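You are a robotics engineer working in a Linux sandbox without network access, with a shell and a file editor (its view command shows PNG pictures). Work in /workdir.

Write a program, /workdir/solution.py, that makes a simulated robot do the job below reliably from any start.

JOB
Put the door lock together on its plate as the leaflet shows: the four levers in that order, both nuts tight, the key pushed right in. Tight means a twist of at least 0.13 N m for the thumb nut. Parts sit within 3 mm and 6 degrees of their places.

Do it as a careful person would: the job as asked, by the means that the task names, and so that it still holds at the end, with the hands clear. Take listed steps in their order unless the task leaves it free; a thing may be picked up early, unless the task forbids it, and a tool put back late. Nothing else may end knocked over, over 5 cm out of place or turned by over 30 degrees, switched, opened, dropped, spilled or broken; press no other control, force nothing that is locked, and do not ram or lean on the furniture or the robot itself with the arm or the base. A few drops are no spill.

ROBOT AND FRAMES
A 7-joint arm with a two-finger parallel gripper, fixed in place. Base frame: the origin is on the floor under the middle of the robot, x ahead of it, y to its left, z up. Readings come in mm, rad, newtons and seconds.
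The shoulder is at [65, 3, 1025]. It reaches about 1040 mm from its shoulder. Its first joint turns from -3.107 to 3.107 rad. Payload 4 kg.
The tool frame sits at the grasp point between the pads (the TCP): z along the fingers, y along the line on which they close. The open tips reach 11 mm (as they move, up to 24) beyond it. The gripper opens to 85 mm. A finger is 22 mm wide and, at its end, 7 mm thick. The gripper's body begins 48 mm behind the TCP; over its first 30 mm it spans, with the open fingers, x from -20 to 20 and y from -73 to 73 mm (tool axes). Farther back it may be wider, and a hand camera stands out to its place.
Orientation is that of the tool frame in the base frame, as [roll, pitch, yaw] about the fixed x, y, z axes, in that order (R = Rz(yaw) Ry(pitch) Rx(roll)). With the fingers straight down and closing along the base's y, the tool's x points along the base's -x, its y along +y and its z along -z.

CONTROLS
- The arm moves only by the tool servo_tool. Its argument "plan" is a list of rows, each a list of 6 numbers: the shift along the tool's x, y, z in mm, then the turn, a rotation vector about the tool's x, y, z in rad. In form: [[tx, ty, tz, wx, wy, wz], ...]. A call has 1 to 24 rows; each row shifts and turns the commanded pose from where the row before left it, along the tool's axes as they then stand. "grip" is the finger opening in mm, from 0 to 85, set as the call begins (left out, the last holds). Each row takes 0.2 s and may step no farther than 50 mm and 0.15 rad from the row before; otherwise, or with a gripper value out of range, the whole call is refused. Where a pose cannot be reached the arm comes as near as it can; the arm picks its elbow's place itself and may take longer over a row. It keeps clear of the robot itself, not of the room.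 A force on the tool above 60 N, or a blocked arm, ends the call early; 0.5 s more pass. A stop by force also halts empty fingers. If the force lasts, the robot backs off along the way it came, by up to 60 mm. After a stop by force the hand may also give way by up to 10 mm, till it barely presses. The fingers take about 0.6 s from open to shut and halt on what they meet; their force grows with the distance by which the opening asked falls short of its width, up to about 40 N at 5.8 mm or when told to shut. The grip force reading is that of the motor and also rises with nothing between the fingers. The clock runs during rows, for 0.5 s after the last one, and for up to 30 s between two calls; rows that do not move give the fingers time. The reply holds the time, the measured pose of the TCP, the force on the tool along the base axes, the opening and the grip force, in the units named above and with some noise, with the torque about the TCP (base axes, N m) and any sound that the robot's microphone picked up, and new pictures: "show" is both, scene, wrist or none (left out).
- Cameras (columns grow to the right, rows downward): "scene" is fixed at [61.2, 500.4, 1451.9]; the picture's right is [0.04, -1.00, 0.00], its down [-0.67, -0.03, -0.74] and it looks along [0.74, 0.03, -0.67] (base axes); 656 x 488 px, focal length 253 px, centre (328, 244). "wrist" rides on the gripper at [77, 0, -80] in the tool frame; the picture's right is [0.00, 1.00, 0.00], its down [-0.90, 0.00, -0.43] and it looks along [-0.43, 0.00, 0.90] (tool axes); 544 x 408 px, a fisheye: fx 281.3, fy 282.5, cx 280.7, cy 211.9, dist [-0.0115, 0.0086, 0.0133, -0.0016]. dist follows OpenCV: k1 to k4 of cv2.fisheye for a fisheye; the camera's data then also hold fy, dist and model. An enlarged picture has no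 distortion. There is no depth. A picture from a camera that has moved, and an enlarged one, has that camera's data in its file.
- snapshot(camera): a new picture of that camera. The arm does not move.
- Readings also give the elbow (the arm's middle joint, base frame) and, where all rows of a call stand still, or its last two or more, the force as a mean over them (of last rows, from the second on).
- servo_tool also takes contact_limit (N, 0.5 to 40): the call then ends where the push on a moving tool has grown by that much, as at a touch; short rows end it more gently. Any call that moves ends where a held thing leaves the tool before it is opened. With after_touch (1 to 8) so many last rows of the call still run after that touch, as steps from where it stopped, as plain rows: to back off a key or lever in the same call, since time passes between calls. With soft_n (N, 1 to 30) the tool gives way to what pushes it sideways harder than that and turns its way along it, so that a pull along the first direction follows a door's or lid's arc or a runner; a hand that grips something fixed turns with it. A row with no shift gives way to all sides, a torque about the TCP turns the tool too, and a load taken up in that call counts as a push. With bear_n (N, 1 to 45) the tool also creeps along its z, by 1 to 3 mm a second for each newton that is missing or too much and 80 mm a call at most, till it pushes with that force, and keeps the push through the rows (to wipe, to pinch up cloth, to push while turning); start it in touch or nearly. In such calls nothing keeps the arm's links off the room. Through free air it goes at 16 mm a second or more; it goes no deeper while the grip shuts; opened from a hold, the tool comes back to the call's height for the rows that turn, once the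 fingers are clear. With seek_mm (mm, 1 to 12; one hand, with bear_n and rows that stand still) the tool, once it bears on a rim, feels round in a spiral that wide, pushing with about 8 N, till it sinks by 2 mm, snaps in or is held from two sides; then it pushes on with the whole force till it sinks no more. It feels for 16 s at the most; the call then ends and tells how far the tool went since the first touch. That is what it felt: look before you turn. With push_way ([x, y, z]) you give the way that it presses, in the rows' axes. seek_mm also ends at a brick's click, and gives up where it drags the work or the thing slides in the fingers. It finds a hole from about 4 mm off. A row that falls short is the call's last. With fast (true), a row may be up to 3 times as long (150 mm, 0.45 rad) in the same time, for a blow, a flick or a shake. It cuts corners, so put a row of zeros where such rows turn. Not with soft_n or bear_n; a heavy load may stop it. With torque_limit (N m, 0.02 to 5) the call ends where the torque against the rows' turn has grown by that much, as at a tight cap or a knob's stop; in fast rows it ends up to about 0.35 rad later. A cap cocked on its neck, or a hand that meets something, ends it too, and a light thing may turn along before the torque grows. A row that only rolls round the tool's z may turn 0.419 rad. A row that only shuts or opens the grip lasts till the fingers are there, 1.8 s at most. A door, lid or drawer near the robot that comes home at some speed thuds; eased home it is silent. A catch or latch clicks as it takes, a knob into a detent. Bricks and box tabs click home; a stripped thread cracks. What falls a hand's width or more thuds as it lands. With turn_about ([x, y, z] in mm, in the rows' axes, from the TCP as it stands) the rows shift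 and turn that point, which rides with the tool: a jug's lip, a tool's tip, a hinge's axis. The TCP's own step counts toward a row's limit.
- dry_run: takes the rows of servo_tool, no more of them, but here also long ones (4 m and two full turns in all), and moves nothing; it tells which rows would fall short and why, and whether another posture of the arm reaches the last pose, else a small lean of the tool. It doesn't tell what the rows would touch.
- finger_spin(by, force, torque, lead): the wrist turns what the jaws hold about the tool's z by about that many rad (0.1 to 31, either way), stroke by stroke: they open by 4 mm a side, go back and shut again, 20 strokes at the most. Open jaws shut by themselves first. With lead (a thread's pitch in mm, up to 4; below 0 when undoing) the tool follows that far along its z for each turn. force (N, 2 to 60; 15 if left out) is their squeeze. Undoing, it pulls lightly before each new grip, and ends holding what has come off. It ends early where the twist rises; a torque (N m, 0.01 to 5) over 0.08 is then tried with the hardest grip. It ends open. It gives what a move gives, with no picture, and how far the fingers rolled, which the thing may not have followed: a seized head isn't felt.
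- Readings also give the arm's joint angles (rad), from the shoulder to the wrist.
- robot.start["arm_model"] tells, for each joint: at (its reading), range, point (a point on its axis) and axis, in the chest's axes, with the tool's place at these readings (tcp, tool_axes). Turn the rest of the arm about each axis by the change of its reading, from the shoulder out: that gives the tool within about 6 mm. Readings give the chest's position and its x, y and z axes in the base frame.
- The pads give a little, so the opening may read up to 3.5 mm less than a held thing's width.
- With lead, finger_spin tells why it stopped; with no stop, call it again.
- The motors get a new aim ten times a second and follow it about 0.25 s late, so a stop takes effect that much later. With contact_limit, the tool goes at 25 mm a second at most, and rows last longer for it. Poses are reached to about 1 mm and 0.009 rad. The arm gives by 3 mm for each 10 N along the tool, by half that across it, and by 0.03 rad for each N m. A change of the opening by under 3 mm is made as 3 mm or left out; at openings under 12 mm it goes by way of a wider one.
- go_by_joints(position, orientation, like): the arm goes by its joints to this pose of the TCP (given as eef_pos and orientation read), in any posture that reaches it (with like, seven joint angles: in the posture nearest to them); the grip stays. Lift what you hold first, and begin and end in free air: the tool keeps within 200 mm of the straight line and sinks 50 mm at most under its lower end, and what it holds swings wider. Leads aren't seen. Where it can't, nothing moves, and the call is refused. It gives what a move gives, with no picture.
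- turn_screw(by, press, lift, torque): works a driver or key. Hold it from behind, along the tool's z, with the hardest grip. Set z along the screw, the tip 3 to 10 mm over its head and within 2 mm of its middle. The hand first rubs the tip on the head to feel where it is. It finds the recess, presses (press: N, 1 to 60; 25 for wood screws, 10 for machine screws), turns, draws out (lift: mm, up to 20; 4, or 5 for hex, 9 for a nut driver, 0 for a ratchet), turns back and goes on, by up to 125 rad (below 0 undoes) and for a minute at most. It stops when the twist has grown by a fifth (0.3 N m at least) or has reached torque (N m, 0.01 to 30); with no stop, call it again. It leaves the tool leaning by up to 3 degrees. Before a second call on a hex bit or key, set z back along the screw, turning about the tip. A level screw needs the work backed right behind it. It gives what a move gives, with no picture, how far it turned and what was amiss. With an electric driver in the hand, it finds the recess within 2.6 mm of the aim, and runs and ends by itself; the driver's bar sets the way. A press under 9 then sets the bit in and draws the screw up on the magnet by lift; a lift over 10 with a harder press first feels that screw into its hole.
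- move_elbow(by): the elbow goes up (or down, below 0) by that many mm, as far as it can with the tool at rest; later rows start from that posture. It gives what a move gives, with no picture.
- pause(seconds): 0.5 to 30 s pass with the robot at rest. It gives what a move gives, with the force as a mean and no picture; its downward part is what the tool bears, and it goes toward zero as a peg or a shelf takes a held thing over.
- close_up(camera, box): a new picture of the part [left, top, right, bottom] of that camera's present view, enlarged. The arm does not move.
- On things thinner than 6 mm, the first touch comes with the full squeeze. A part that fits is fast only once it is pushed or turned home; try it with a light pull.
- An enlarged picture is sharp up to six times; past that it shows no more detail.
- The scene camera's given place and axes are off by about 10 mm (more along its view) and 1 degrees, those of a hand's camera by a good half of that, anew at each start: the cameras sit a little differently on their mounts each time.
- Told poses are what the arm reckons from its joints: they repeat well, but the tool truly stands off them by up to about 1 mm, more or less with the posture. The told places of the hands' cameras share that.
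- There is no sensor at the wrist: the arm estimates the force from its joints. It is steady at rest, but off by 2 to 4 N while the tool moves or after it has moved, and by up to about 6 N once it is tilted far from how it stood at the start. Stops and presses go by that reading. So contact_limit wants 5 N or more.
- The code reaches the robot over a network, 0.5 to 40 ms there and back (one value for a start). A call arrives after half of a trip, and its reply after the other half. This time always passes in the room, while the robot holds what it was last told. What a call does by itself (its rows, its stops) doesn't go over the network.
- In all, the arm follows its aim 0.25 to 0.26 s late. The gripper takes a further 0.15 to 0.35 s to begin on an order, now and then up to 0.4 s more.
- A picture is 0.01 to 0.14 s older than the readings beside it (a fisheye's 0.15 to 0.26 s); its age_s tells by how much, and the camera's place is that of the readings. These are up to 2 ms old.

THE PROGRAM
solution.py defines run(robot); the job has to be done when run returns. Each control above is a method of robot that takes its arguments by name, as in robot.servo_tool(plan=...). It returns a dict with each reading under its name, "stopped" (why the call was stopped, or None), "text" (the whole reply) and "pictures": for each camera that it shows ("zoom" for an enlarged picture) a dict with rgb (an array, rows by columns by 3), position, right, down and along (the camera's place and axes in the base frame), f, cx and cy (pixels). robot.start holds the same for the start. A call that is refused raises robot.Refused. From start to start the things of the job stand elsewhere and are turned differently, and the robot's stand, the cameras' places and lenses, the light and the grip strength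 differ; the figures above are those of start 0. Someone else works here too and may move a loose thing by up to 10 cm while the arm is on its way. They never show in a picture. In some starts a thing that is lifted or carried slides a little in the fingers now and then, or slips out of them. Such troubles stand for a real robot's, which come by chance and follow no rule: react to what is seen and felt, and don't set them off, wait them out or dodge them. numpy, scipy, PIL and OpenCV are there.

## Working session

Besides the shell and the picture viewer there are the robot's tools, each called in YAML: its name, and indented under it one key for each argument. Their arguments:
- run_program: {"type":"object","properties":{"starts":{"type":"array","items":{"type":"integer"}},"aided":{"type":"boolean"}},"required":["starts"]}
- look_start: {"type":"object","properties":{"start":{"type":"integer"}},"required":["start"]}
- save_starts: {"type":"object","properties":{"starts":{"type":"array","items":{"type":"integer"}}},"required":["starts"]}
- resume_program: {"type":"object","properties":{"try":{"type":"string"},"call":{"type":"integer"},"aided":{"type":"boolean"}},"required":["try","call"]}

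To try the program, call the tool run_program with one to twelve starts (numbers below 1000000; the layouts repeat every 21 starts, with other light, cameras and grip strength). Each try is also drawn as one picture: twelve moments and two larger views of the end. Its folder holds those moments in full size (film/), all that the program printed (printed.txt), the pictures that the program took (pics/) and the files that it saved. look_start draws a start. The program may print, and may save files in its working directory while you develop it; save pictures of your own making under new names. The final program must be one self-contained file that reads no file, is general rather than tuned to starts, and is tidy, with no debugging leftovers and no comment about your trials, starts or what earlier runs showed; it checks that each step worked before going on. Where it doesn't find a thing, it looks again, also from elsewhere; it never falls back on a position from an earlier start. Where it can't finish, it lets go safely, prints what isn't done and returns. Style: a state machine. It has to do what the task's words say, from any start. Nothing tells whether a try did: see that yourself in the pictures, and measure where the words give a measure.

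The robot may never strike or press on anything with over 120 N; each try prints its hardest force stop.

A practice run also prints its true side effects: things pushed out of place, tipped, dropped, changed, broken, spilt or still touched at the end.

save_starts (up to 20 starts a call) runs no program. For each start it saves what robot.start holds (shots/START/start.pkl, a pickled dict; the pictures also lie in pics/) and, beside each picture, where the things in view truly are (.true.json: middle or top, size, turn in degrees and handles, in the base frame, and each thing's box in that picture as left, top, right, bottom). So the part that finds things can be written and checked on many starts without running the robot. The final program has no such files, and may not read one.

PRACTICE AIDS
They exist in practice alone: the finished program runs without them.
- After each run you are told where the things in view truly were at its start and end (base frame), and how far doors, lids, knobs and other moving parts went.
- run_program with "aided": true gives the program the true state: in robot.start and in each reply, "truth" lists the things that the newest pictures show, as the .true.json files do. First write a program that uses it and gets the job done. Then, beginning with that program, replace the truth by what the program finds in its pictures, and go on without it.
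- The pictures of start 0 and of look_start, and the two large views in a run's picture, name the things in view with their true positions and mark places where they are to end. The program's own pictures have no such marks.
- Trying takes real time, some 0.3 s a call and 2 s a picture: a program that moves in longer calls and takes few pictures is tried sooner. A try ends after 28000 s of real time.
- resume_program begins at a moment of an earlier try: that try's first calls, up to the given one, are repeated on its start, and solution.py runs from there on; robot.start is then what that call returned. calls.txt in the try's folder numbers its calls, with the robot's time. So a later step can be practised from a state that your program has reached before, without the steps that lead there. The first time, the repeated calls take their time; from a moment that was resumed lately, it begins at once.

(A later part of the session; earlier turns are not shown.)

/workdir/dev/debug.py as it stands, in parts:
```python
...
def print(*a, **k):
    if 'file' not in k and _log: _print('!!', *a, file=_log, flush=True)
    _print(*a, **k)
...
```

```bash
cd /workdir && for d in $(grep -l -E '^gripped 1[678]\.[0-9]* (19|2[01])\.' runs/05[568]_*/log.txt); do echo $d; grep -h -E "^spin|stopped: finger" $d | head -14 | sed -e 's/\[.*\]//' -e 's/the twist at the wrist//' | tr '\n' '|'; echo; done; cat > solution.py <<'E'
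import numpy as np
Z = [0] * 6
def run(robot):
    def nuts(full=False):
        r = robot.servo_tool(plan=[Z], show='wrist')
        return [t if full else t['yaw'] for t in r.get('truth', []) if 'thumb' in t['name'] and np.linalg.norm(np.array(t['centre'][:2]) - r['eef_pos'][:2]) < 15]
    def back(angle):
        robot.servo_tool(plan=[Z] * 6, grip=28)
        return robot.servo_tool(plan=[[0, 0, 0, 0, 0, -angle / 8]] * 8 + [Z] * 3)
    print(nuts(True))
    for name, rows, times in (('fast', [[0,0,0,0,0,0.4]] * 3, 3), ('medium', [[0,0,0,0,0,0.05]] * 24, 3)):
        for _ in range(times):
            robot.servo_tool(plan=[Z] * 8, grip=0); r = robot.servo_tool(plan=rows); r = back(1.2)
            print(name, r['stopped'], r['time'], nuts())
    for _ in range(3):
        robot.servo_tool(plan=[[0,0,0,0,0,0.1]] * 12, grip=0); r = back(1.2)
        print('closing', r['time'], nuts())
    for _ in range(4):
        robot.servo_tool(plan=[Z] * 8, grip=0)
        for k in range(10): robot.servo_tool(plan=[[0,0,0,0,0,0.005]] * 24)
        r = back(1.2); print('slow', r['time'], nuts())
E
```

```text
runs/055_start57/log.txt
spin 31 0.17  -2.8 15.53 6|spin 31 0.17  -2.79 15.71 6|  stopped: finger_spin  rose to the torque asked for|spin 31 0.17  -1.94 5.72 4|spin 2 0.2  -1.91 2.01 2|spin 2 0.2  -2.76 2.01 2|spin 2 0.18  -2.89 2.01 5|  stopped: finger_spin  rose to the torque asked for|spin 2 0.16  -2.12 0.04 2|spin 31 0.17  -2.81 15.71 6|spin 31 0.17  -2.8 15.71 6|  stopped: finger_spin  rose to the torque asked for|spin 31 0.17  -1.91 5.74 4|spin 2 0.2  -1.76 2.01 2|
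runs/058_start81/log.txt
spin 31 0.17  -2.93 15.88 6|spin 31 0.17  -2.92 15.71 6|  stopped: finger_spin  rose to the torque asked for|spin 31 0.17  -1.83 5.74 5|spin 2 0.2  -1.78 2.01 3|spin 2 0.2  -2.56 2.01 2|  stopped: finger_spin  rose to the torque asked for|spin 2 0.18  -1.93 1.15 3|spin 31 0.17  -2.94 16.06 6|spin 31 0.17  -2.92 15.71 6|  stopped: finger_spin  rose to the torque asked for|spin 31 0.17  -1.58 5.15 5|spin 2 0.2  -1.65 2.01 2|spin 2 0.2  -2.43 2.01 3|
runs/058_start87/log.txt
spin 31 0.17  -2.7 15.53 6|spin 31 0.17  -2.85 15.88 6|  stopped: finger_spin  rose to the torque asked for|spin 31 0.17  -2.05 5.93 4|spin 2 0.2  -1.8 2.01 3|spin 2 0.2  -2.65 2.01 2|spin 2 0.18  -2.56 2.01 3|spin 2 0.16  -2.77 2.01 3|  stopped: finger_spin  rose to the torque asked for|spin 2 0.15  -2.01 0.04 2|spin 31 0.17  -2.76 15.71 6|spin 31 0.17  -2.74 15.71 6|  stopped: finger_spin  rose to the torque asked for|spin 31 0.17  -1.5 8.05 5|
```

resume_program:
  try: "runs/060_start111"
  call: 522
  aided: true

```text
start 111: the program ran to its end; ended at 1841 s after 99 calls; force stops 0; side effects: none; picture: runs/065_start111/film.png
truly, at the start (base frame, mm): lock bolt middle [275.0, 429.0, 753.0], turned -29.0 degrees; brass lever middle [224.0, 628.0, 749.0], turned -44.0 degrees; blued lever middle [133.0, 481.0, 743.0], turned -76.0 degrees; copper lever middle [295.0, 688.0, 747.0], turned -45.0 degrees; black lever middle [197.0, 579.0, 749.0], turned -42.0 degrees; spacer sleeve middle [374.0, 381.0, 751.0], turned 136.0 degrees; spacer sleeve middle [324.0, 597.0, 751.0], turned 66.0 degrees; lock cover middle [506.0, 442.0, 752.0], turned -61.0 degrees; door key middle [486.0, 239.0, 775.0], turned -45.0 degrees; thumb nut middle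 [365.0, 338.0, 748.0], turned 9.0 degrees; thumb nut middle [390.0, 281.0, 748.0], turned 46.0 degrees; knurled nut middle [-64.0, 622.0, 749.0], turned 135.0 degrees; knurled nut middle [-25.0, 661.0, 749.0], turned 135.0 degrees; knurled nut middle [-106.0, 665.0, 749.0], turned 135.0 degrees; brass cap middle [18.0, 704.0, 746.0], turned 135.0 degrees; knurled nut middle [-67.0, 704.0, 749.0], turned 135.0 degrees
truly, at the end (base frame, mm): lock bolt middle [379.0, 487.0, 769.0], turned -45.0 degrees; lock cover middle [360.0, 487.0, 776.0], turned -45.0 degrees; thumb nut middle [320.0, 509.0, 796.0], turned 123.0 degrees; thumb nut middle [382.0, 447.0, 796.0], turned 150.0 degrees; leaflet middle [503.0, 616.0, 995.0], turned -45.0 degrees; green drawer middle [592.0, 179.0, 784.0], turned -45.0 degrees; teal drawer middle [670.0, 257.0, 784.0], turned -45.0 degrees
[{'name': 'thumb nut', 'centre': [382.0, 447.0, 796.0], 'size': [19.0, 19.0, 16.0], 'yaw': 159.0, 'tilt': 0, 'foot_top_z': [788.0, 804.0]}]
fast None 1508.8 [158.0]
fast None 1518.5 [158.0]
fast None 1528.4 [158.0]
medium None 1541.8 [158.0]
medium None 1555.2 [157.0]
medium None 1568.7 [157.0]
closing 1577.2 [157.0]
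closing 1585.7 [157.0]
closing 1594.2 [157.0]
slow 1655.8 [155.0]
slow 1717.2 [153.0]
slow 1778.8 [152.0]
slow 1840.2 [150.0]
```

```bash
cd /workdir && cat > solution.py <<'E'
import numpy as np
Z = [0] * 6
def run(robot):
    r = robot.servo_tool(plan=[Z] * 6); print('open', r['contact_force'], r['eef_pos'])
    r = robot.servo_tool(plan=[Z] * 8, grip=0); print('shut', r['contact_force'], r['grip_force'], r['grip_width'])
    out = []
    for i in range(9):
        r = robot.servo_tool(plan=[[0, 0, -1, 0, 0, 0]]); out.append((r['eef_pos'][2], r['contact_force'][2]))
    print('up', out); out = []
    for i in range(15):
        r = robot.servo_tool(plan=[[0, 0, 1, 0, 0, 0]]); out.append((r['eef_pos'][2], r['contact_force'][2]))
    print('down', out)
    robot.servo_tool(plan=[Z] * 6, grip=28)
    robot.servo_tool(plan=[[0, 0, -2, 0, 0, 0]] * 3 + [Z] * 4)
    print('free up', [robot.servo_tool(plan=[[0, 0, -1, 0, 0, 0]])['contact_force'][2] for i in range(6)])
    print('free down', [robot.servo_tool(plan=[[0, 0, 1, 0, 0, 0]])['contact_force'][2] for i in range(6)])
E
```

```text
(no output)
```

resume_program:
  try: "runs/060_start111"
  call: 522
  aided: true

```text
start 111: the program ran to its end; ended at 1536 s after 40 calls; force stops 0; side effects: none; picture: runs/066_start111/film.png
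truly, at the start (base frame, mm): lock bolt middle [275.0, 429.0, 753.0], turned -29.0 degrees; brass lever middle [224.0, 628.0, 749.0], turned -44.0 degrees; blued lever middle [133.0, 481.0, 743.0], turned -76.0 degrees; copper lever middle [295.0, 688.0, 747.0], turned -45.0 degrees; black lever middle [197.0, 579.0, 749.0], turned -42.0 degrees; spacer sleeve middle [374.0, 381.0, 751.0], turned 136.0 degrees; spacer sleeve middle [324.0, 597.0, 751.0], turned 66.0 degrees; lock cover middle [506.0, 442.0, 752.0], turned -61.0 degrees; door key middle [486.0, 239.0, 775.0], turned -45.0 degrees; thumb nut middle [365.0, 338.0, 748.0], turned 9.0 degrees; thumb nut middle [390.0, 281.0, 748.0], turned 46.0 degrees; knurled nut middle [-64.0, 622.0, 749.0], turned 135.0 degrees; knurled nut middle [-25.0, 661.0, 749.0], turned 135.0 degrees; knurled nut middle [-106.0, 665.0, 749.0], turned 135.0 degrees; brass cap middle [18.0, 704.0, 746.0], turned 135.0 degrees; knurled nut middle [-67.0, 704.0, 749.0], turned 135.0 degrees
truly, at the end (base frame, mm): lock bolt middle [379.0, 487.0, 769.0], turned -45.0 degrees; lock cover middle [360.0, 487.0, 776.0], turned -45.0 degrees; thumb nut middle [320.0, 509.0, 796.0], turned 123.0 degrees; thumb nut middle [382.0, 447.0, 796.0], turned 158.0 degrees; leaflet middle [503.0, 616.0, 995.0], turned -45.0 degrees; green drawer middle [592.0, 179.0, 784.0], turned -45.0 degrees; teal drawer middle [670.0, 257.0, 784.0], turned -45.0 degrees
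open [0.0, -0.1, -0.9] [382.0, 446.7, 814.3]
shut [-0.1, -0.1, -0.6] 21.4 18.8
up [(814.3, -3.4), (814.3, -6.7), (814.4, -9.4), (814.7, -10.9), (815.6, -11.1), (816.6, -13.6), (817.7, -13.6), (818.6, -13.5), (819.7, -13.4)]
down [(819.7, -13.1), (819.7, -10.6), (819.7, -8.2), (819.7, -5.3), (819.7, -1.4), (819.7, 0.8), (819.7, 2.8), (819.7, 4.6), (819.7, 6.3), (819.7, 7.7), (819.6, 9.6), (818.9, 10.2), (817.6, 10.4), (816.8, 10.7), (815.4, 11.0)]
free up [-1.1, -1.0, -1.9, -1.4, -1.9, -1.8]
free down [-1.3, -0.7, -0.8, -0.4, 0.3, 0.4]
```

```bash
cd /workdir && cat > solution.py <<'E'
import numpy as np
Z = [0] * 6
def run(robot):
    def nut():
        r = robot.servo_tool(plan=[Z], show='wrist')
        return [t['yaw'] for t in r.get('truth', []) if 'thumb' in t['name'] and np.linalg.norm(np.array(t['centre'][:2]) - r['eef_pos'][:2]) < 15]
    def sweep(step, n=30):
        t = [robot.servo_tool(plan=[[0, 0, 0, 0, 0, step]] + [Z] * 4)['torque'][2] for _ in range(n)]
        return np.array(t)
    def show(tag, t): print(tag, round(t[6:].mean(), 3), round(t[6:].std(), 3), np.round(t.reshape(-1, 3).mean(1), 2).tolist(), nut())
    robot.servo_tool(plan=[Z] * 6, grip=28)
    show('open on', sweep(0.015)); show('open back', sweep(-0.015))
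    show('open on', sweep(0.015)); show('open back', sweep(-0.015))
    robot.servo_tool(plan=[Z] * 8, grip=0)
    show('shut on', sweep(0.015)); show('shut back', sweep(-0.015))
    show('shut on', sweep(0.015))
E
```

```text
(no output)
```

resume_program:
  try: "runs/060_start111"
  call: 522
  aided: true

```text
start 111: the program ran to its end; ended at 1829 s after 219 calls; force stops 0; side effects: lock nut1 is still touched; picture: runs/067_start111/film.png
truly, at the start (base frame, mm): lock bolt middle [275.0, 429.0, 753.0], turned -29.0 degrees; brass lever middle [224.0, 628.0, 749.0], turned -44.0 degrees; blued lever middle [133.0, 481.0, 743.0], turned -76.0 degrees; copper lever middle [295.0, 688.0, 747.0], turned -45.0 degrees; black lever middle [197.0, 579.0, 749.0], turned -42.0 degrees; spacer sleeve middle [374.0, 381.0, 751.0], turned 136.0 degrees; spacer sleeve middle [324.0, 597.0, 751.0], turned 66.0 degrees; lock cover middle [506.0, 442.0, 752.0], turned -61.0 degrees; door key middle [486.0, 239.0, 775.0], turned -45.0 degrees; thumb nut middle [365.0, 338.0, 748.0], turned 9.0 degrees; thumb nut middle [390.0, 281.0, 748.0], turned 46.0 degrees; knurled nut middle [-64.0, 622.0, 749.0], turned 135.0 degrees; knurled nut middle [-25.0, 661.0, 749.0], turned 135.0 degrees; knurled nut middle [-106.0, 665.0, 749.0], turned 135.0 degrees; brass cap middle [18.0, 704.0, 746.0], turned 135.0 degrees; knurled nut middle [-67.0, 704.0, 749.0], turned 135.0 degrees
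truly, at the end (base frame, mm): lock bolt middle [379.0, 487.0, 769.0], turned -45.0 degrees; lock cover middle [360.0, 487.0, 776.0], turned -45.0 degrees; thumb nut middle [320.0, 509.0, 796.0], turned 123.0 degrees; thumb nut middle [382.0, 447.0, 796.0], turned 157.0 degrees; leaflet middle [503.0, 616.0, 995.0], turned -45.0 degrees; green drawer middle [592.0, 179.0, 784.0], turned -45.0 degrees; teal drawer middle [670.0, 257.0, 784.0], turned -45.0 degrees
open on -0.058 0.116 [-0.03, -0.03, -0.01, -0.23, -0.18, -0.09, -0.04, 0.01, 0.03, 0.05] [159.0]
open back 0.03 0.09 [-0.01, 0.02, 0.17, 0.01, 0.01, 0.11, -0.04, -0.03, -0.07, 0.08] [159.0]
open on -0.095 0.065 [-0.04, -0.14, -0.12, -0.13, -0.11, -0.01, -0.08, -0.1, -0.16, -0.05] [159.0]
open back -0.027 0.108 [-0.03, 0.06, -0.09, -0.11, -0.14, -0.01, 0.03, 0.0, 0.06, 0.03] [159.0]
shut on -0.03 0.077 [0.06, 0.12, -0.0, -0.07, -0.11, -0.03, -0.05, 0.06, 0.06, -0.08] [157.0]
shut back -0.123 0.051 [-0.1, -0.05, -0.11, -0.13, -0.13, -0.2, -0.11, -0.1, -0.11, -0.1] [158.0]
shut on 0.043 0.07 [0.02, 0.1, 0.08, 0.02, -0.02, 0.07, 0.08, 0.03, 0.07, -0.0] [157.0]
```

```bash
cd /workdir && cp solution.py dev/last_experiment.py && cp final_v1.py solution.py && wc -l solution.py src/*.py && cat dev/last_experiment.py | tail -60
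```

```text
  1931 solution.py
   185 src/a_geometry.py
   217 src/b_models.py
   339 src/c_vision.py
   216 src/d_parts.py
   156 src/e_arm.py
   255 src/f_bench.py
   592 src/g_job.py
  3891 total
import numpy as np
Z = [0] * 6
def run(robot):
    def nut():
        r = robot.servo_tool(plan=[Z], show='wrist')
        return [t['yaw'] for t in r.get('truth', []) if 'thumb' in t['name'] and np.linalg.norm(np.array(t['centre'][:2]) - r['eef_pos'][:2]) < 15]
    def sweep(step, n=30):
        t = [robot.servo_tool(plan=[[0, 0, 0, 0, 0, step]] + [Z] * 4)['torque'][2] for _ in range(n)]
        return np.array(t)
    def show(tag, t): print(tag, round(t[6:].mean(), 3), round(t[6:].std(), 3), np.round(t.reshape(-1, 3).mean(1), 2).tolist(), nut())
    robot.servo_tool(plan=[Z] * 6, grip=28)
    show('open on', sweep(0.015)); show('open back', sweep(-0.015))
    show('open on', sweep(0.015)); show('open back', sweep(-0.015))
    robot.servo_tool(plan=[Z] * 8, grip=0)
    show('shut on', sweep(0.015)); show('shut back', sweep(-0.015))
    show('shut on', sweep(0.015))
```

```bash
cd /workdir && cat src/g_job.py
```

```text
# ------------------------------------------------------------------------------------------- the job

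PLATE_HEIGHT = 763
PATIENCE = 16
FAIR_GRASP = 7
NUDGES = ((0, 0), (0, 0), (0.6, 0), (-0.6, 0), (0, 0.6), (0, -0.6))
NUT_TORQUES = (0.2, 0.2, 0.18, 0.16, 0.15, 0.15)


class State(enum.Enum):
    FIND_PLATE = enum.auto()
    CALIBRATE = enum.auto()
    SURVEY = enum.auto()
    HUNT = enum.auto()
    LOCATE = enum.auto()
    DRAG = enum.auto()
    PICK = enum.auto()
    SET_DOWN = enum.auto()
    ALIGN = enum.auto()
    INSERT = enum.auto()
    TIGHTEN = enum.auto()
    PRESS = enum.auto()
    RELEASE = enum.auto()
    CHECK = enum.auto()
    RECOVER = enum.auto()
    FINISH = enum.auto()
    DONE = enum.auto()


class Job:
    """The state machine; each state is a method that returns the next state."""

    def __init__(self, robot):
        self.robot, self.arm = robot, Arm(robot)
        self.bench = Bench(self.arm)
        self.part = self.plan = self.width = self.seat = self.lift = self.plate = None
        self.doubted, self.traces, self.secured, self.undone = np.zeros(3), [], False, []
        self.visits = collections.Counter()

    def run(self, state=State.FIND_PLATE):
        while state is not State.DONE:
            self.visits[state] += 1
            if self.visits[state] > PATIENCE:
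                state = State.FINISH
            note('STATE', state.name, self)
            try:
                state = getattr(self, state.name.lower())()
            except (Trouble, self.robot.Refused) as trouble:
                print(f'{state.name.lower()}: {trouble}')
                state = State.RECOVER

    @property
    def step(self):
        return STEPS[len(self.bench.built)]

    # The plate and the camera

    def find_plate(self):
        """Looks out at one bearing after another until the plate shows."""
        arm = self.arm
        first = arm.bearing(arm.pose[:3, 3])
        if arm.contorted():
            arm.unwind()
        for bearing in (0, 45, -45, 90, -90):
            arm.raise_elbow()
            arm.rest()
            goal = arm.lookout(first + bearing)
            arm.follow(line(arm.pose, goal, 30, arm.turn_to(goal)))
            overview = arm.snapshot()
            heights = PLATE_HEIGHT + np.array([0, -20, 20])
            for _, pose in (found for height in heights for found in plate_candidates(overview, height)):
                if pose[:3, 1] @ (pose[:3, 3] - arm.shoulder) < 0:
                    pose = pose @ turn('z', 180)
                pose = pose @ shift(x=6)
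                picture = arm.close_up(PLATE.boxes.at(pose).grown(30).corners())
                match, pose = best_of(picture.search(PLATE, [pose @ turn('z', a) for a in np.arange(-6, 7, 1.5)], 18))
                if match > 0.55:
                    ray = pose[:3, 3] - picture.camera[:3, 3]
                    self.bench.settle_on(shift(*(ray * (PLATE_HEIGHT - pose[2, 3]) / ray[2])) @ pose)
                    return State.CALIBRATE
        raise Trouble('the plate is not to be seen')

    def calibrate(self):
        """Finds the plate's pose and the camera's mount together, from views all round."""
        arm, bench = self.arm, self.bench
        pictures, offsets, share = [], [], 0.0
        for yaw, front, side, distance in ((90, 5, 0, 250), (110, 28, 0, 210), (180, 5, 15, 200), (180, 5, -25, 190),
                                           (0, 5, 25, 190), (0, 5, -15, 200)):
            for outward in (0, 8, 16, 24):
                pose = bench.lock @ turn('x', front + outward) @ turn('y', side) @ turn('z', yaw) @ DOWN
                pose = pose @ shift(*(distance * unit(np.array([0.2, 0, -1])) - arm.mount[:3, 3]))
                if arm.at_ease(pose) and bench.clearance(pose, bench.body(), bench.obstacles()) > 15:
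                    break
            else:
                continue
            bench.travel(pose)
            pictures.append(arm.close_up(PLATE.boxes.at(bench.lock).corners()))
            offsets.append(arm.offset)
            lock, arm.mount, share = fit_mount(pictures, bench.lock, arm.mount)
            bench.settle_on(shift(*lock[:3, 3]) @ turn('z', heading(lock)))
        note('calibrated', len(pictures), share, bench.lock[:3, 3], untwist(inverse(arm.told_mount) @ arm.mount)[:3])
        if len(pictures) < 3 or share < max(0.8 - 0.05 * self.visits[State.CALIBRATE], 0.55):
            raise Trouble('the pictures of the plate do not agree')
        arm.true_up(pictures, offsets)
        note('told', arm.told_mount[:3, 3], arm.offset)
        return State.SURVEY

    # Finding and taking a part

    def survey(self):
        """Goes along the bench and notes the loose parts."""
        bench = self.bench
        for x in (290, 170, 50, -70, -185):
            place = carry(bench.lock, np.array([x, -50, BENCH]))
            pose = bench.viewpoint(place, (-0.05, 0.05), 300, (0, 180, 30, 150, 90))
            if pose is not None:
                bench.travel(pose)
                if x == 290 and bench.wanted(KEY) > len(bench.things(KEY)):
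                    bench.examine(KEY, [bench.lock @ shift(*KEY_BLOCK)])
                bench.scan()
        return State.LOCATE

    def hunt(self):
        """Looks for a part that fell or is missing: in its seat, where it was taken from, then all over the bench."""
        bench, kind, seat = self.bench, self.step.kind, self.bench.lock @ self.step.seat
        last = np.r_[carry((self.traces or [seat])[-1], kind.middle)[:2], bench.level]
        for pose in [seat] + self.traces[-2:-1]:
            if np.linalg.norm((carry(pose, kind.middle) - last)[:2]) < 40 and bench.confirm(kind, pose):
                return State.LOCATE
        places = [carry(bench.lock, np.array([x, y, BENCH])) for x in range(-180, 301, 120) for y in (-130, 45)]
        places.sort(key=lambda place: np.linalg.norm(place - last))
        for sight, place in itertools.product(((0.05, 0.05), (0.3, 0.35), (-0.3, 0.35)), [last] + places):
            pose = bench.viewpoint(place, sight, 280)
            if pose is not None:
                bench.travel(pose)
                bench.search(kind, last)
                if not bench.missing(kind):
                    break
        return State.LOCATE if bench.things(kind) else State.FINISH

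    def locate(self):
        """Measures the part that comes next, and plans how to take it or to slide it free first."""
        bench, kind = self.bench, self.step.kind
        if not bench.things(kind):
            print(f'locate: the {kind.name} is not to be seen')
            return State.HUNT if self.visits[State.SURVEY] else State.SURVEY
        seat = (bench.lock @ self.step.seat)[:3, 3]
        part = self.part = min(bench.things(kind), key=lambda thing: np.linalg.norm(thing.middle - seat))
        part.fallen |= self.visits[State.HUNT] > 0
        place = np.r_[part.middle[:2], part.boxes.corners()[:, 2].min()]
        found = bench.measure(part, [] if kind is KEY else kind.guesses(place, heading(part.pose)))
        self.traces.append(part.pose)
        if found and self.is_done(part):
            return self.next_step(part)
        if not found:
            print(f'locate: the {kind.name} is no longer in its place')
        bench.scan()
        if part not in bench.loose:
            return State.HUNT if part.fallen else State.LOCATE
        cost, *self.plan = self.choose_grasp(part)
        level = abs(part.boxes.corners()[:, 2].max() - bench.level - kind.size[2]) < 0.5
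        awkward = cost == np.inf or cost > FAIR_GRASP and (level or not part.fallen)
        drag = self.choose_drag(part, cost) if awkward and kind.is_flat and self.visits[State.DRAG] < 5 else None
        if not drag and cost == np.inf:
            raise Trouble(f'the {kind.name} cannot be reached')
        self.plan = drag or self.plan
        note('plan', cost, bool(drag))
        return State.DRAG if drag else State.PICK

    def room_at(self, tool, width, obstacles):
        """The cost and the opening with which the hand can come to this pose and close, or None."""
        if any(self.arm.joints_for(tool @ shift(z=-back)) is None for back in (0, 55)):
            return None
        room = None
        for cost, play, margin, behind in ((12, 2.5, 0.8, 0.5), (3, 2.5, 0.8, 3), (1, 4, 2, 3), (0, 6, 3, 3)):
            opening = min(85, max(width + 2 * play, 14))
            hand = padded_hand(opening, width, margin, behind=behind)
            if any(hand.at(tool @ shift(z=-back)).gap(obstacles, 1) <= 0 for back in (0, 25, 55)):
                break
            room = cost + 3 * (not self.arm.at_ease(tool)), opening
        return room

    def seating(self, held, width, seats=None, margin=0.8):
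        """How a part held like this can go in: (cost, seat in the lock's frame, height to let go at), or None."""
        bench, step = self.bench, self.step
        if angle_between(held[:3, 2], -UP) > (6 if step.kind is NUT else 60):
            return None
        hand, obstacles = open_hand(width, margin, margin), bench.obstacles(self.part)
        yaws = [90 + yaw - swivel(inverse(held)) for yaw in EVERY_WAY] if step.kind.is_round else [0]
        seats = seats or [step.seat @ turn('z', yaw) for yaw in yaws]
        for lift, seat in itertools.product(np.arange(*step.lifts, 0.7), seats):
            tools = [bench.lock @ raised(seat, height) @ inverse(held) for height in (lift, step.hover)]
            if bench.fits(hand, tools, obstacles):
                return lift / 5, seat, lift
        return None

    def sequel(self, part, grasp):
        """The cost of what follows a grasp: the part goes straight in, or has to be put down once, or twice."""
        kind, held, detour = part.kind, inverse(grasp.pose), 8 + 8 * part.fallen + 6 * self.visits[State.SET_DOWN]
        seating = self.seating(held, grasp.width)
        if seating:
            return seating[0]
        for rank, (rest, limit) in enumerate(kind.rests):
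            costs = [cost for cost, _, _ in kind.releases(held, grasp.width, rest, limit)]
            if costs:
                return (1 + 2 * rank) * detour + min(costs)
        return np.inf

    def choose_grasp(self, part):
        """The best grasp, with its cost and its opening."""
        obstacles, best = self.bench.obstacles(part), (np.inf, None, None)
        for grasp in part.kind.grasps:
            tool = part.pose @ grasp.pose
            lean = np.degrees(np.arccos(np.clip(-tool[2, 2], -1, 1)))
            room = lean < 62 and grasp.cost + lean / 30 < best[0] and self.room_at(tool, grasp.width, obstacles)
            if room and grasp.cost + lean / 30 + room[0] < best[0]:
                cost = grasp.cost + lean / 30 + room[0] + self.sequel(part, grasp)
                best = min(best, (cost, grasp, room[1]), key=lambda item: item[0])
        return best

    def pressing(self, point, obstacles):
        """Tool poses that set a corner of the shut fingertips on a point, the most upright first."""
        poses = []
        for side, lean, yaw in itertools.product((0, -45, 45, -90, 90), (12, -12, 20, 25, 30, 35, 40), (-90, 90)):
            pose = turn('z', heading(self.bench.lock) + side) @ turn('x', lean) @ turn('z', yaw) @ DOWN
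            corners = carry(pose, np.array([[side, 0, finger_reach(0)] for side in (-11, 11)]))
            poses.append(shift(*(point - corners[corners[:, 2].argmin()])) @ pose)
        return [pose for pose in poses if self.bench.fits(SHUT_HAND, (pose, raised(pose, 25)), obstacles)]

    def slides(self, pose, point, supports):
        """The ways on which the part, pressed at this point, can slide over its floor, as (awkwardness, way)."""
        lock, obstacles, floor = self.bench.lock, self.bench.obstacles(self.part), supports.floors(point[None])[0]
        walls, limits = obstacles.part(obstacles.tops > floor + 1), np.array(BENCH_TOP) + (30, 0)
        kind = self.part.kind
        least, begin = min(kind.shape.boxes.at(pose).gap(walls), 2), carry(inverse(lock) @ pose, kind.middle)[:2]
        seen, queue, worthwhile = set(), [(0.0, ((0, 0),))] * int(least > -1), 10.0
        while queue and queue[0][0] < worthwhile:
            effort, cells = heapq.heappop(queue)
            if cells[-1] in seen:
                continue
            seen.add(cells[-1])
            way, (x, y) = np.array(cells) @ lock[:3, :2].T, cells[-1]
            moved = Thing(kind, shift(*way[-1]) @ pose)
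            place, room = carry(inverse(lock), moved.middle)[:2], moved.boxes.gap(walls, 15)
            beyond, at_first = (np.abs(spot - np.clip(spot, *limits.T)).sum() for spot in (place, begin))
            if room >= least and beyond < at_first + 0.1 and abs(supports.floors(point + way[-1:])[0] - floor) < 1:
                score = effort + (max(place[1] - 15, 0) + 15 - room) / 5 + beyond
                worthwhile = min(worthwhile, score + 2)
                yield score, way
                for dx, dy in itertools.product((-6, 0, 6), repeat=2):
                    extra = np.hypot(dx, dy) * (2 - room / 15) / 100
                    heapq.heappush(queue, (effort + extra, cells + ((x + dx, y + dy),)))

    def choose_drag(self, part, cost):
        """How to slide a part to where it is easier to take: the tool's pose on it and the way, or None."""
        bench, obstacles, face, pose = self.bench, self.bench.obstacles(part), part.boxes.part([0]), part.pose
        half, normal = face.halves[0, 2], pose[:3, 2] * np.sign(pose[2, 2])
        supports = bench.fixed.grown((-2.5, 6, 0))
        grid = np.mgrid[-1:1:41j, -1:1:11j, :1].reshape(3, -1).T
        points = face.centres + (grid * (face.halves - 2.5)) @ face.axes[0].T
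        floors = np.maximum(supports.floors(points), bench.level)
        floor = floors[points[:, 2] - half - floors < 5].max(initial=0)
        uphill = -normal * (1, 1, 0)
        aim = part.middle + (60 * uphill if angle_between(normal, UP) > 15 else -5 * bench.lock[:3, 1])
        point = min(points[abs(floors - floor) < 1], key=lambda point: np.linalg.norm(point - aim), default=aim)
        flat = shift(*point[:2], floor + half) @ swing(normal, UP) @ shift(*-point) @ pose
        tools = self.pressing(np.r_[point[:2], floor + 2 * half], obstacles)
        slides = list(self.slides(flat, point, supports))
        best, tried = (min(cost, 60) - 1, None), []
        for score, way in sorted(slides, key=lambda slide: slide[0]):
            if score - slides[0][0] > best[0] - 2 or len(tried) == 24:
                break
            if np.linalg.norm(way[-1]) >= 18 and all(np.linalg.norm(way[-1] - end) > 20 for end in tried):
                tried.append(way[-1])
                tool = next((tool for tool in tools
                             if bench.fits(SHUT_HAND, (shift(*move) @ tool for move in way), obstacles)), None)
                if tool is not None:
                    part.pose = shift(*way[-1]) @ flat
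                    total = min(self.choose_grasp(part)[0], 60) + score - slides[0][0]
                    best = min(best, (total, (tool, way)), key=lambda item: item[0])
< truncated lines 281-315 >
..., opening) = self.arm, self.bench, self.part, self.plan
        note('grasp', bench.show(bench.lock @ grasp.pose), grasp.width, opening)
        arm.grip(opening)
        bench.travel(part.pose @ grasp.pose @ shift(z=-55))
        arm.move(part.pose @ grasp.pose @ shift(z=-30), 8)
        if not self.still_there():
            return State.LOCATE
        goal = part.pose @ grasp.pose
        if arm.move(goal, 4, contact_limit=12) and np.linalg.norm(arm.pose[:3, 3] - goal[:3, 3]) > 2:
            raise Trouble('the fingers met something')
        arm.settle(goal)
        if fingers(opening, grasp.width).at(raised(goal, -1.5)).gap(bench.obstacles(part)) < 0:
            arm.move(raised(arm.pose, -1.3), 1)
        note('at grasp', untwist(inverse(goal) @ arm.pose), arm.reply['contact_force'])
        arm.grip(grasp.width - 9 if grasp.width > 22 else 0)
        note('gripped', arm.opening, arm.reply['grip_force'], arm.reply['contact_force'])
        self.width = grasp.width
        bench.loose.remove(part)
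        bench.carried = Thing(part.kind, part.kind.squeezed(inverse(arm.pose) @ part.pose))
        bench.mirages, arm.missed, self.secured = [], [], False
        self.check_grip()
        spin = heading(part.pose) - heading(bench.lock)
        self.plate, self.seat = bench.lock, self.step.seat @ turn('z', spin * part.kind.is_round)
        across, up = self.misfit(0)
        if part.kind is NUT and across < 2.5 and -2 < up < 8 and angle_between(arm.pose[:3, 2], -UP) < 6:
            return State.TIGHTEN
        if part.kind is KEY and bench.in_keyhole(part.pose) and self.seating(bench.carried.pose, self.width):
            proud = max((inverse(bench.lock @ self.seat) @ part.pose)[2, 3], 0)
            arm.move(self.tool_for(proud + 1), 1, contact_limit=15)
            return State.PRESS
        obstacles = bench.obstacles()
        lift = next((height for height in (12, 20, 28, 36) if part.boxes.at(shift(z=height)).gap(obstacles) > 3), 44)
        stopped = arm.move(raised(arm.pose, lift), 4, contact_limit=25)
        self.check_grip()
        if stopped:
            raise Trouble(f'the {part.kind.name} does not come up')
        return State.ALIGN

    def holding(self):
        return self.bench.carried is not None and max(self.width - 4.5, 1.5) < self.arm.opening < self.width + 2.5

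    def check_grip(self):
        if not self.holding():
            raise Trouble(f'the {self.step.kind.name} is not in the fingers')

    def free_spots(self, kind, rest, lean):
        """Places to put a part down on, the nearest first; for a lever the rack comes before the bare bench."""
        bench, obstacles, margin = self.bench, self.bench.obstacles(), 12 + lean / 12
        room = kind.shape.boxes.at(kind.laid(rest, 0.5 * UP))
        room = sum((room.at(shift(x, y)) for x, y in circle(0, 0, margin)[::3]), room)
        racks = [shift(-180, y, BENCH + 8) for y in range(-110, 40, 10) if kind in LEVERS and lean <= 45]
        places = [shift(x, y, BENCH) for x in range(-120, 300, 20) for y in range(-180, 40, 20)]
        for spots, yaws in ((racks, (0, 180)), (places, range(0, 360, 45))):
            spots.sort(key=lambda spot: np.linalg.norm((bench.lock @ spot - self.arm.pose)[:3, 3]))
            poses = (bench.lock @ spot @ turn('z', yaw) for spot in spots for yaw in yaws)
            yield from (pose for pose in poses if room.at(pose).gap(obstacles, 1) > 0)

    def choose_spot(self):
        """Where and how to put the held part down so that it is easiest to take again: the tool's pose and the part."""
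        bench, carried = self.bench, self.bench.carried
        kind, hand, obstacles = carried.kind, open_hand(self.width, 2, 0.5), bench.obstacles()
        for rest, limit in kind.rests:
            for _, lean, tool in sorted(kind.releases(carried.pose, self.width, rest, limit), key=lambda item: item[0]):
                spots = (spot for spot in self.free_spots(kind, rest, lean)
                         if bench.fits(hand, (spot @ tool, raised(spot @ tool, 20)), obstacles))
                options, fallen = [], lean > 15 or rest is not UPRIGHT
                for spot in itertools.islice(spots, 12):
                    part = Thing(kind, spot @ kind.laid(rest, np.zeros(3)), fallen=fallen)
                    options.append((-self.choose_grasp(part)[0], spot @ tool, part))
                    if options[-1][0] > -FAIR_GRASP:
                        break
                if options:
                    note('spot', bench.show(best_of(options)[2].pose), lean, bench.show(best_of(options)[1]), [round(o[0], 1) for o in options])
                    return best_of(options)[1:]
        raise Trouble(f'there is no room to put the {kind.name} down')

    def set_down(self):
        """Puts the part down where it can be taken again in a better way."""
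        made_out = self.measure_held()
        tool, part = self.choose_spot()
        self.bench.travel(raised(tool, 20))
        self.arm.move(tool, 2, contact_limit=6)
        self.let_go()
        self.traces.append(part.pose)
        if part.fallen or not made_out:
            return State.HUNT
        self.bench.loose.append(part)
        return State.LOCATE

    def let_go(self):
        self.arm.grip(slack(self.width))
        self.bench.carried = None
        self.arm.move(self.arm.pose @ shift(z=-45), 6)

    # Putting a part in

    def measure_held(self):
        """Finds the part's pose in the fingers, where it may have slid; says whether it could be made out."""
        arm, carried = self.arm, self.bench.carried
        arm.rest()
        self.check_grip()
        picture = arm.close_up(carried.boxes.at(arm.pose).grown(12).corners())
        pinch = arm.pose @ shift(z=finger_reach(self.width) - 4)
        rolls = (0,) if carried.kind is not KEY else (0, 7, -7, 14, -14) if self.width > 20 else (0, 180)
        guesses, blockers = [arm.pose @ carried.pose @ turn('z', roll) for roll in rolls], self.bench.blockers()
        share, seen = best_of(fit_held(carried.kind.shape, picture, guess, pinch, blockers) for guess in guesses)
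        note('held', share, untwist(inverse(pinch) @ seen @ inverse(arm.pose @ carried.pose) @ pinch) * (1, 1, 1, 57, 57, 57), truth(carried.kind, seen))
        keep('held', carried.kind, [picture], seen)
        made_out = share > GOOD_FIT + 0.25 * carried.kind.is_round
        if made_out:
            carried.pose = inverse(arm.pose) @ seen
        return made_out

    def measure_lock(self):
        """The lock's pose as it shows from here, since the told pose of the tool is a little off in each posture.

        The cover has some play, so the key is aimed by the cover and all else by the plate.
        """
        arm, bench = self.arm, self.bench
        shape = COVER.shape if self.step.kind is KEY else PLATE
        picture = arm.close_up(PLATE.boxes.part(slice(1, None)).at(bench.lock).corners())
        others = [thing.boxes for thing in bench.built if thing.kind.shape is not shape]
        blockers = sum(others, bench.carried.boxes.at(arm.pose)).grown(1)
        pose, share = fit_pose(shape, [picture], bench.lock, (1, 1, 0.3, 0.05, 0.05, 0.2), blockers, (1.5, 1, 0.6, 0.5))
        note('plate', share, untwist(inverse(bench.lock) @ pose) * (1, 1, 1, 57, 57, 57))
        keep('plate', COVER if self.step.kind is KEY else None, [picture], pose)
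        return pose if share > 0.5 else bench.lock

    def tool_for(self, height):
        """The tool's pose that holds the part this high over its seat."""
        return self.plate @ raised(self.seat, height) @ inverse(self.bench.carried.pose)

    def misfit(self, height):
        """How far the held part is from where it should be at this height over its seat: across and up."""
        return self.step.kind.misfit(self.arm.pose @ self.bench.carried.pose, self.plate @ raised(self.seat, height))

    def align(self):
        """Brings the part over its seat, and measures both until they are in line."""
        arm, bench = self.arm, self.bench
        self.plate = bench.lock
        for attempt in range(4):
            held = bench.carried.pose
            seating = attempt and self.seating(held, self.width, [self.seat], 0.5) or self.seating(held, self.width)
            if seating is None:
                return State.SET_DOWN
            _, self.seat, self.lift = seating
            error = untwist(inverse(arm.pose) @ self.tool_for(self.step.hover))
            if attempt and np.linalg.norm(error[:3]) < 3 and np.linalg.norm(error[3:]) < 0.04:
                return State.INSERT
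            bench.travel(self.tool_for(self.step.hover))
            if not self.measure_held():
                raise Trouble(f'the {self.step.kind.name} cannot be made out in the fingers')
            self.plate = self.measure_lock()
        raise Trouble(f'the {self.step.name} does not come to rest in the fingers')

    def insert(self):
        """Lowers the part gently into its seat; a further attempt aims a trace to one side."""
        arm, step = self.arm, self.step
        self.plate = self.plate @ shift(*NUDGES[(self.visits[State.INSERT] - 1) % len(NUDGES)])
        arm.settle(self.tool_for(step.hover))
        goal = self.tool_for(self.lift)
        stopped = arm.move(goal, 2, contact_limit=7)
        if step.kind is not KEY:
            self.measure_held()
        across, up = self.misfit(self.lift)
        note('inserted', stopped, self.lift, untwist(inverse(goal) @ arm.pose)[:3], arm.reply['contact_force'], 'misfit', across, up)
        if across > 3 or up > {NUT: 4.5, KEY: 12}.get(step.kind, 3.5):
            raise Trouble(f'the {step.name} does not go in')
        return {NUT: State.TIGHTEN, KEY: State.PRESS}.get(step.kind, State.RELEASE)

    def spin(self, angle, force, torque):
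        """Turns the nut on; gives the reason if the turning stopped."""
        reply = self.arm.note(self.robot.finger_spin(by=angle, force=force, torque=torque, lead=1.0))
        note('spin', angle, torque, reply['eef_pos'], reply['joint angles'][6], reply['fingers rolled'], reply['strokes'])
        return reply['stopped'] or ''

    def tighten(self):
        """Runs the nut down its stud, then takes it afresh and proves the twist."""
        grasp = self.tool_for(0)
        self.bench.carried = None
        any(self.spin(31, 15, 0.17) for _ in range(4))
        self.arm.settle(grasp)
        self.secured = any('rose to the torque' in self.spin(2, 30, torque) for torque in NUT_TORQUES)
        return State.RELEASE

    def press(self):
        """Pushes the key down onto the plate, leaning a trace toward its bit so that it stands when it is let go."""
        self.seat = self.step.seat @ turn('x', 0.6)
        self.arm.move(self.tool_for(-7), 1, contact_limit=20)
        self.arm.rest()
        self.check_grip()
        note('press', self.misfit(0)[1], self.arm.reply['contact_force'])
        if self.misfit(0)[1] > 2.5:
            raise Trouble('the key does not go right in')
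        self.secured = True
        return State.RELEASE

    def release(self):
        """Opens the fingers and draws them back."""
        self.let_go()
        return State.CHECK

    def check(self):
        """Looks from two sides whether the part sits in its place."""
        seat = self.bench.lock @ self.step.seat
        part = self.bench.confirm(self.step.kind, seat)
        if part and self.is_done(part):
            return self.next_step(part)
        print(f'check: the {self.step.name} does not sit right')
        self.traces = [seat]
        if part is None:
            return State.HUNT
        part.fallen = True
        return State.LOCATE

    def is_done(self, part):
        """Whether the part sits in its place and is secured there.

        A nut is left alone after three tries at that, and the key may use more of its play the more often it was set.
        """
        kind, seat = part.kind, self.bench.lock @ self.step.seat
        if kind is KEY:
            bow = (inverse(seat @ BOW) @ part.pose @ BOW)[:3, 3]
            note('bow', bow, heading(part.pose) - heading(seat), self.secured)
            upright = np.hypot(*bow[:2]) < min(2 + 0.4 * self.visits[State.PRESS], 5.5)
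            return self.secured and upright and -4 < bow[2] < 1.2 and abs(wrap(heading(part.pose) - heading(seat))) < 5
        across, up = kind.misfit(part.pose, seat)
        note('check', self.step.name, across, up, self.secured)
        return across < 2.8 and abs(up) < 2 and (kind is not NUT or self.secured or self.visits[State.TIGHTEN] >= 3)

    def next_step(self, part):
        """Counts the part as built in and goes on with the leaflet."""
        bench, step = self.bench, self.step
        self.undone += [f'the twist of the {step.name}'] * (step.kind is NUT and not self.secured)
        bench.loose.remove(part)
        bench.built.append(Thing(step.kind, bench.lock @ step.seat, np.inf))
        bench.mirages, self.traces, self.secured = [], [], False
        self.visits.clear()
        return State.LOCATE if len(bench.built) < len(STEPS) else State.FINISH

    def recover(self):
        """Backs off after a trouble; a part that is no longer held is looked for again."""
        arm, bench = self.arm, self.bench
        if self.visits[State.CALIBRATE] and not self.visits[State.SURVEY] or bench.lock is None:
            return State.FIND_PLATE
        arm.rest()
        if self.holding():
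            height = (inverse(bench.lock @ self.step.seat) @ arm.pose @ bench.carried.pose)[2, 3]
            arm.move(raised(arm.pose, np.clip(self.step.hover - height, 0, 40)), 4, contact_limit=20)
            return State.ALIGN if self.visits[State.RECOVER] % 3 or self.step.kind is KEY else State.SET_DOWN
        if bench.carried:
            self.traces.append(arm.pose @ bench.carried.pose)
            arm.grip(slack(arm.opening) if arm.opening > 1.5 else 0)
        if self.part:
            self.part.fallen = True
        bench.carried = None
        arm.move(arm.pose @ shift(z=-45), 6)
        return State.HUNT if bench.missing(self.step.kind) else State.LOCATE

    def finish(self):
        """Puts down what is still held, takes the hand clear and tells what is left undone."""
        arm, bench = self.arm, self.bench
        with contextlib.suppress(Trouble, self.robot.Refused):
            if self.holding():
                self.set_down()
        with contextlib.suppress(Trouble, self.robot.Refused):
            if self.holding():
                arm.move(raised(arm.pose, bench.level - arm.pose[2, 3]), 4, contact_limit=6)
                self.let_go()
            if bench.lock is not None:
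                bench.travel(arm.lookout(arm.bearing(bench.lock[:3, 3])))
        undone = self.undone + [step.name for step in STEPS[len(bench.built):]]
        print('Not done: ' + ', '.join(undone) if undone else 'The lock is assembled.')
        return State.DONE


def run(robot):
    Job(robot).run()
```

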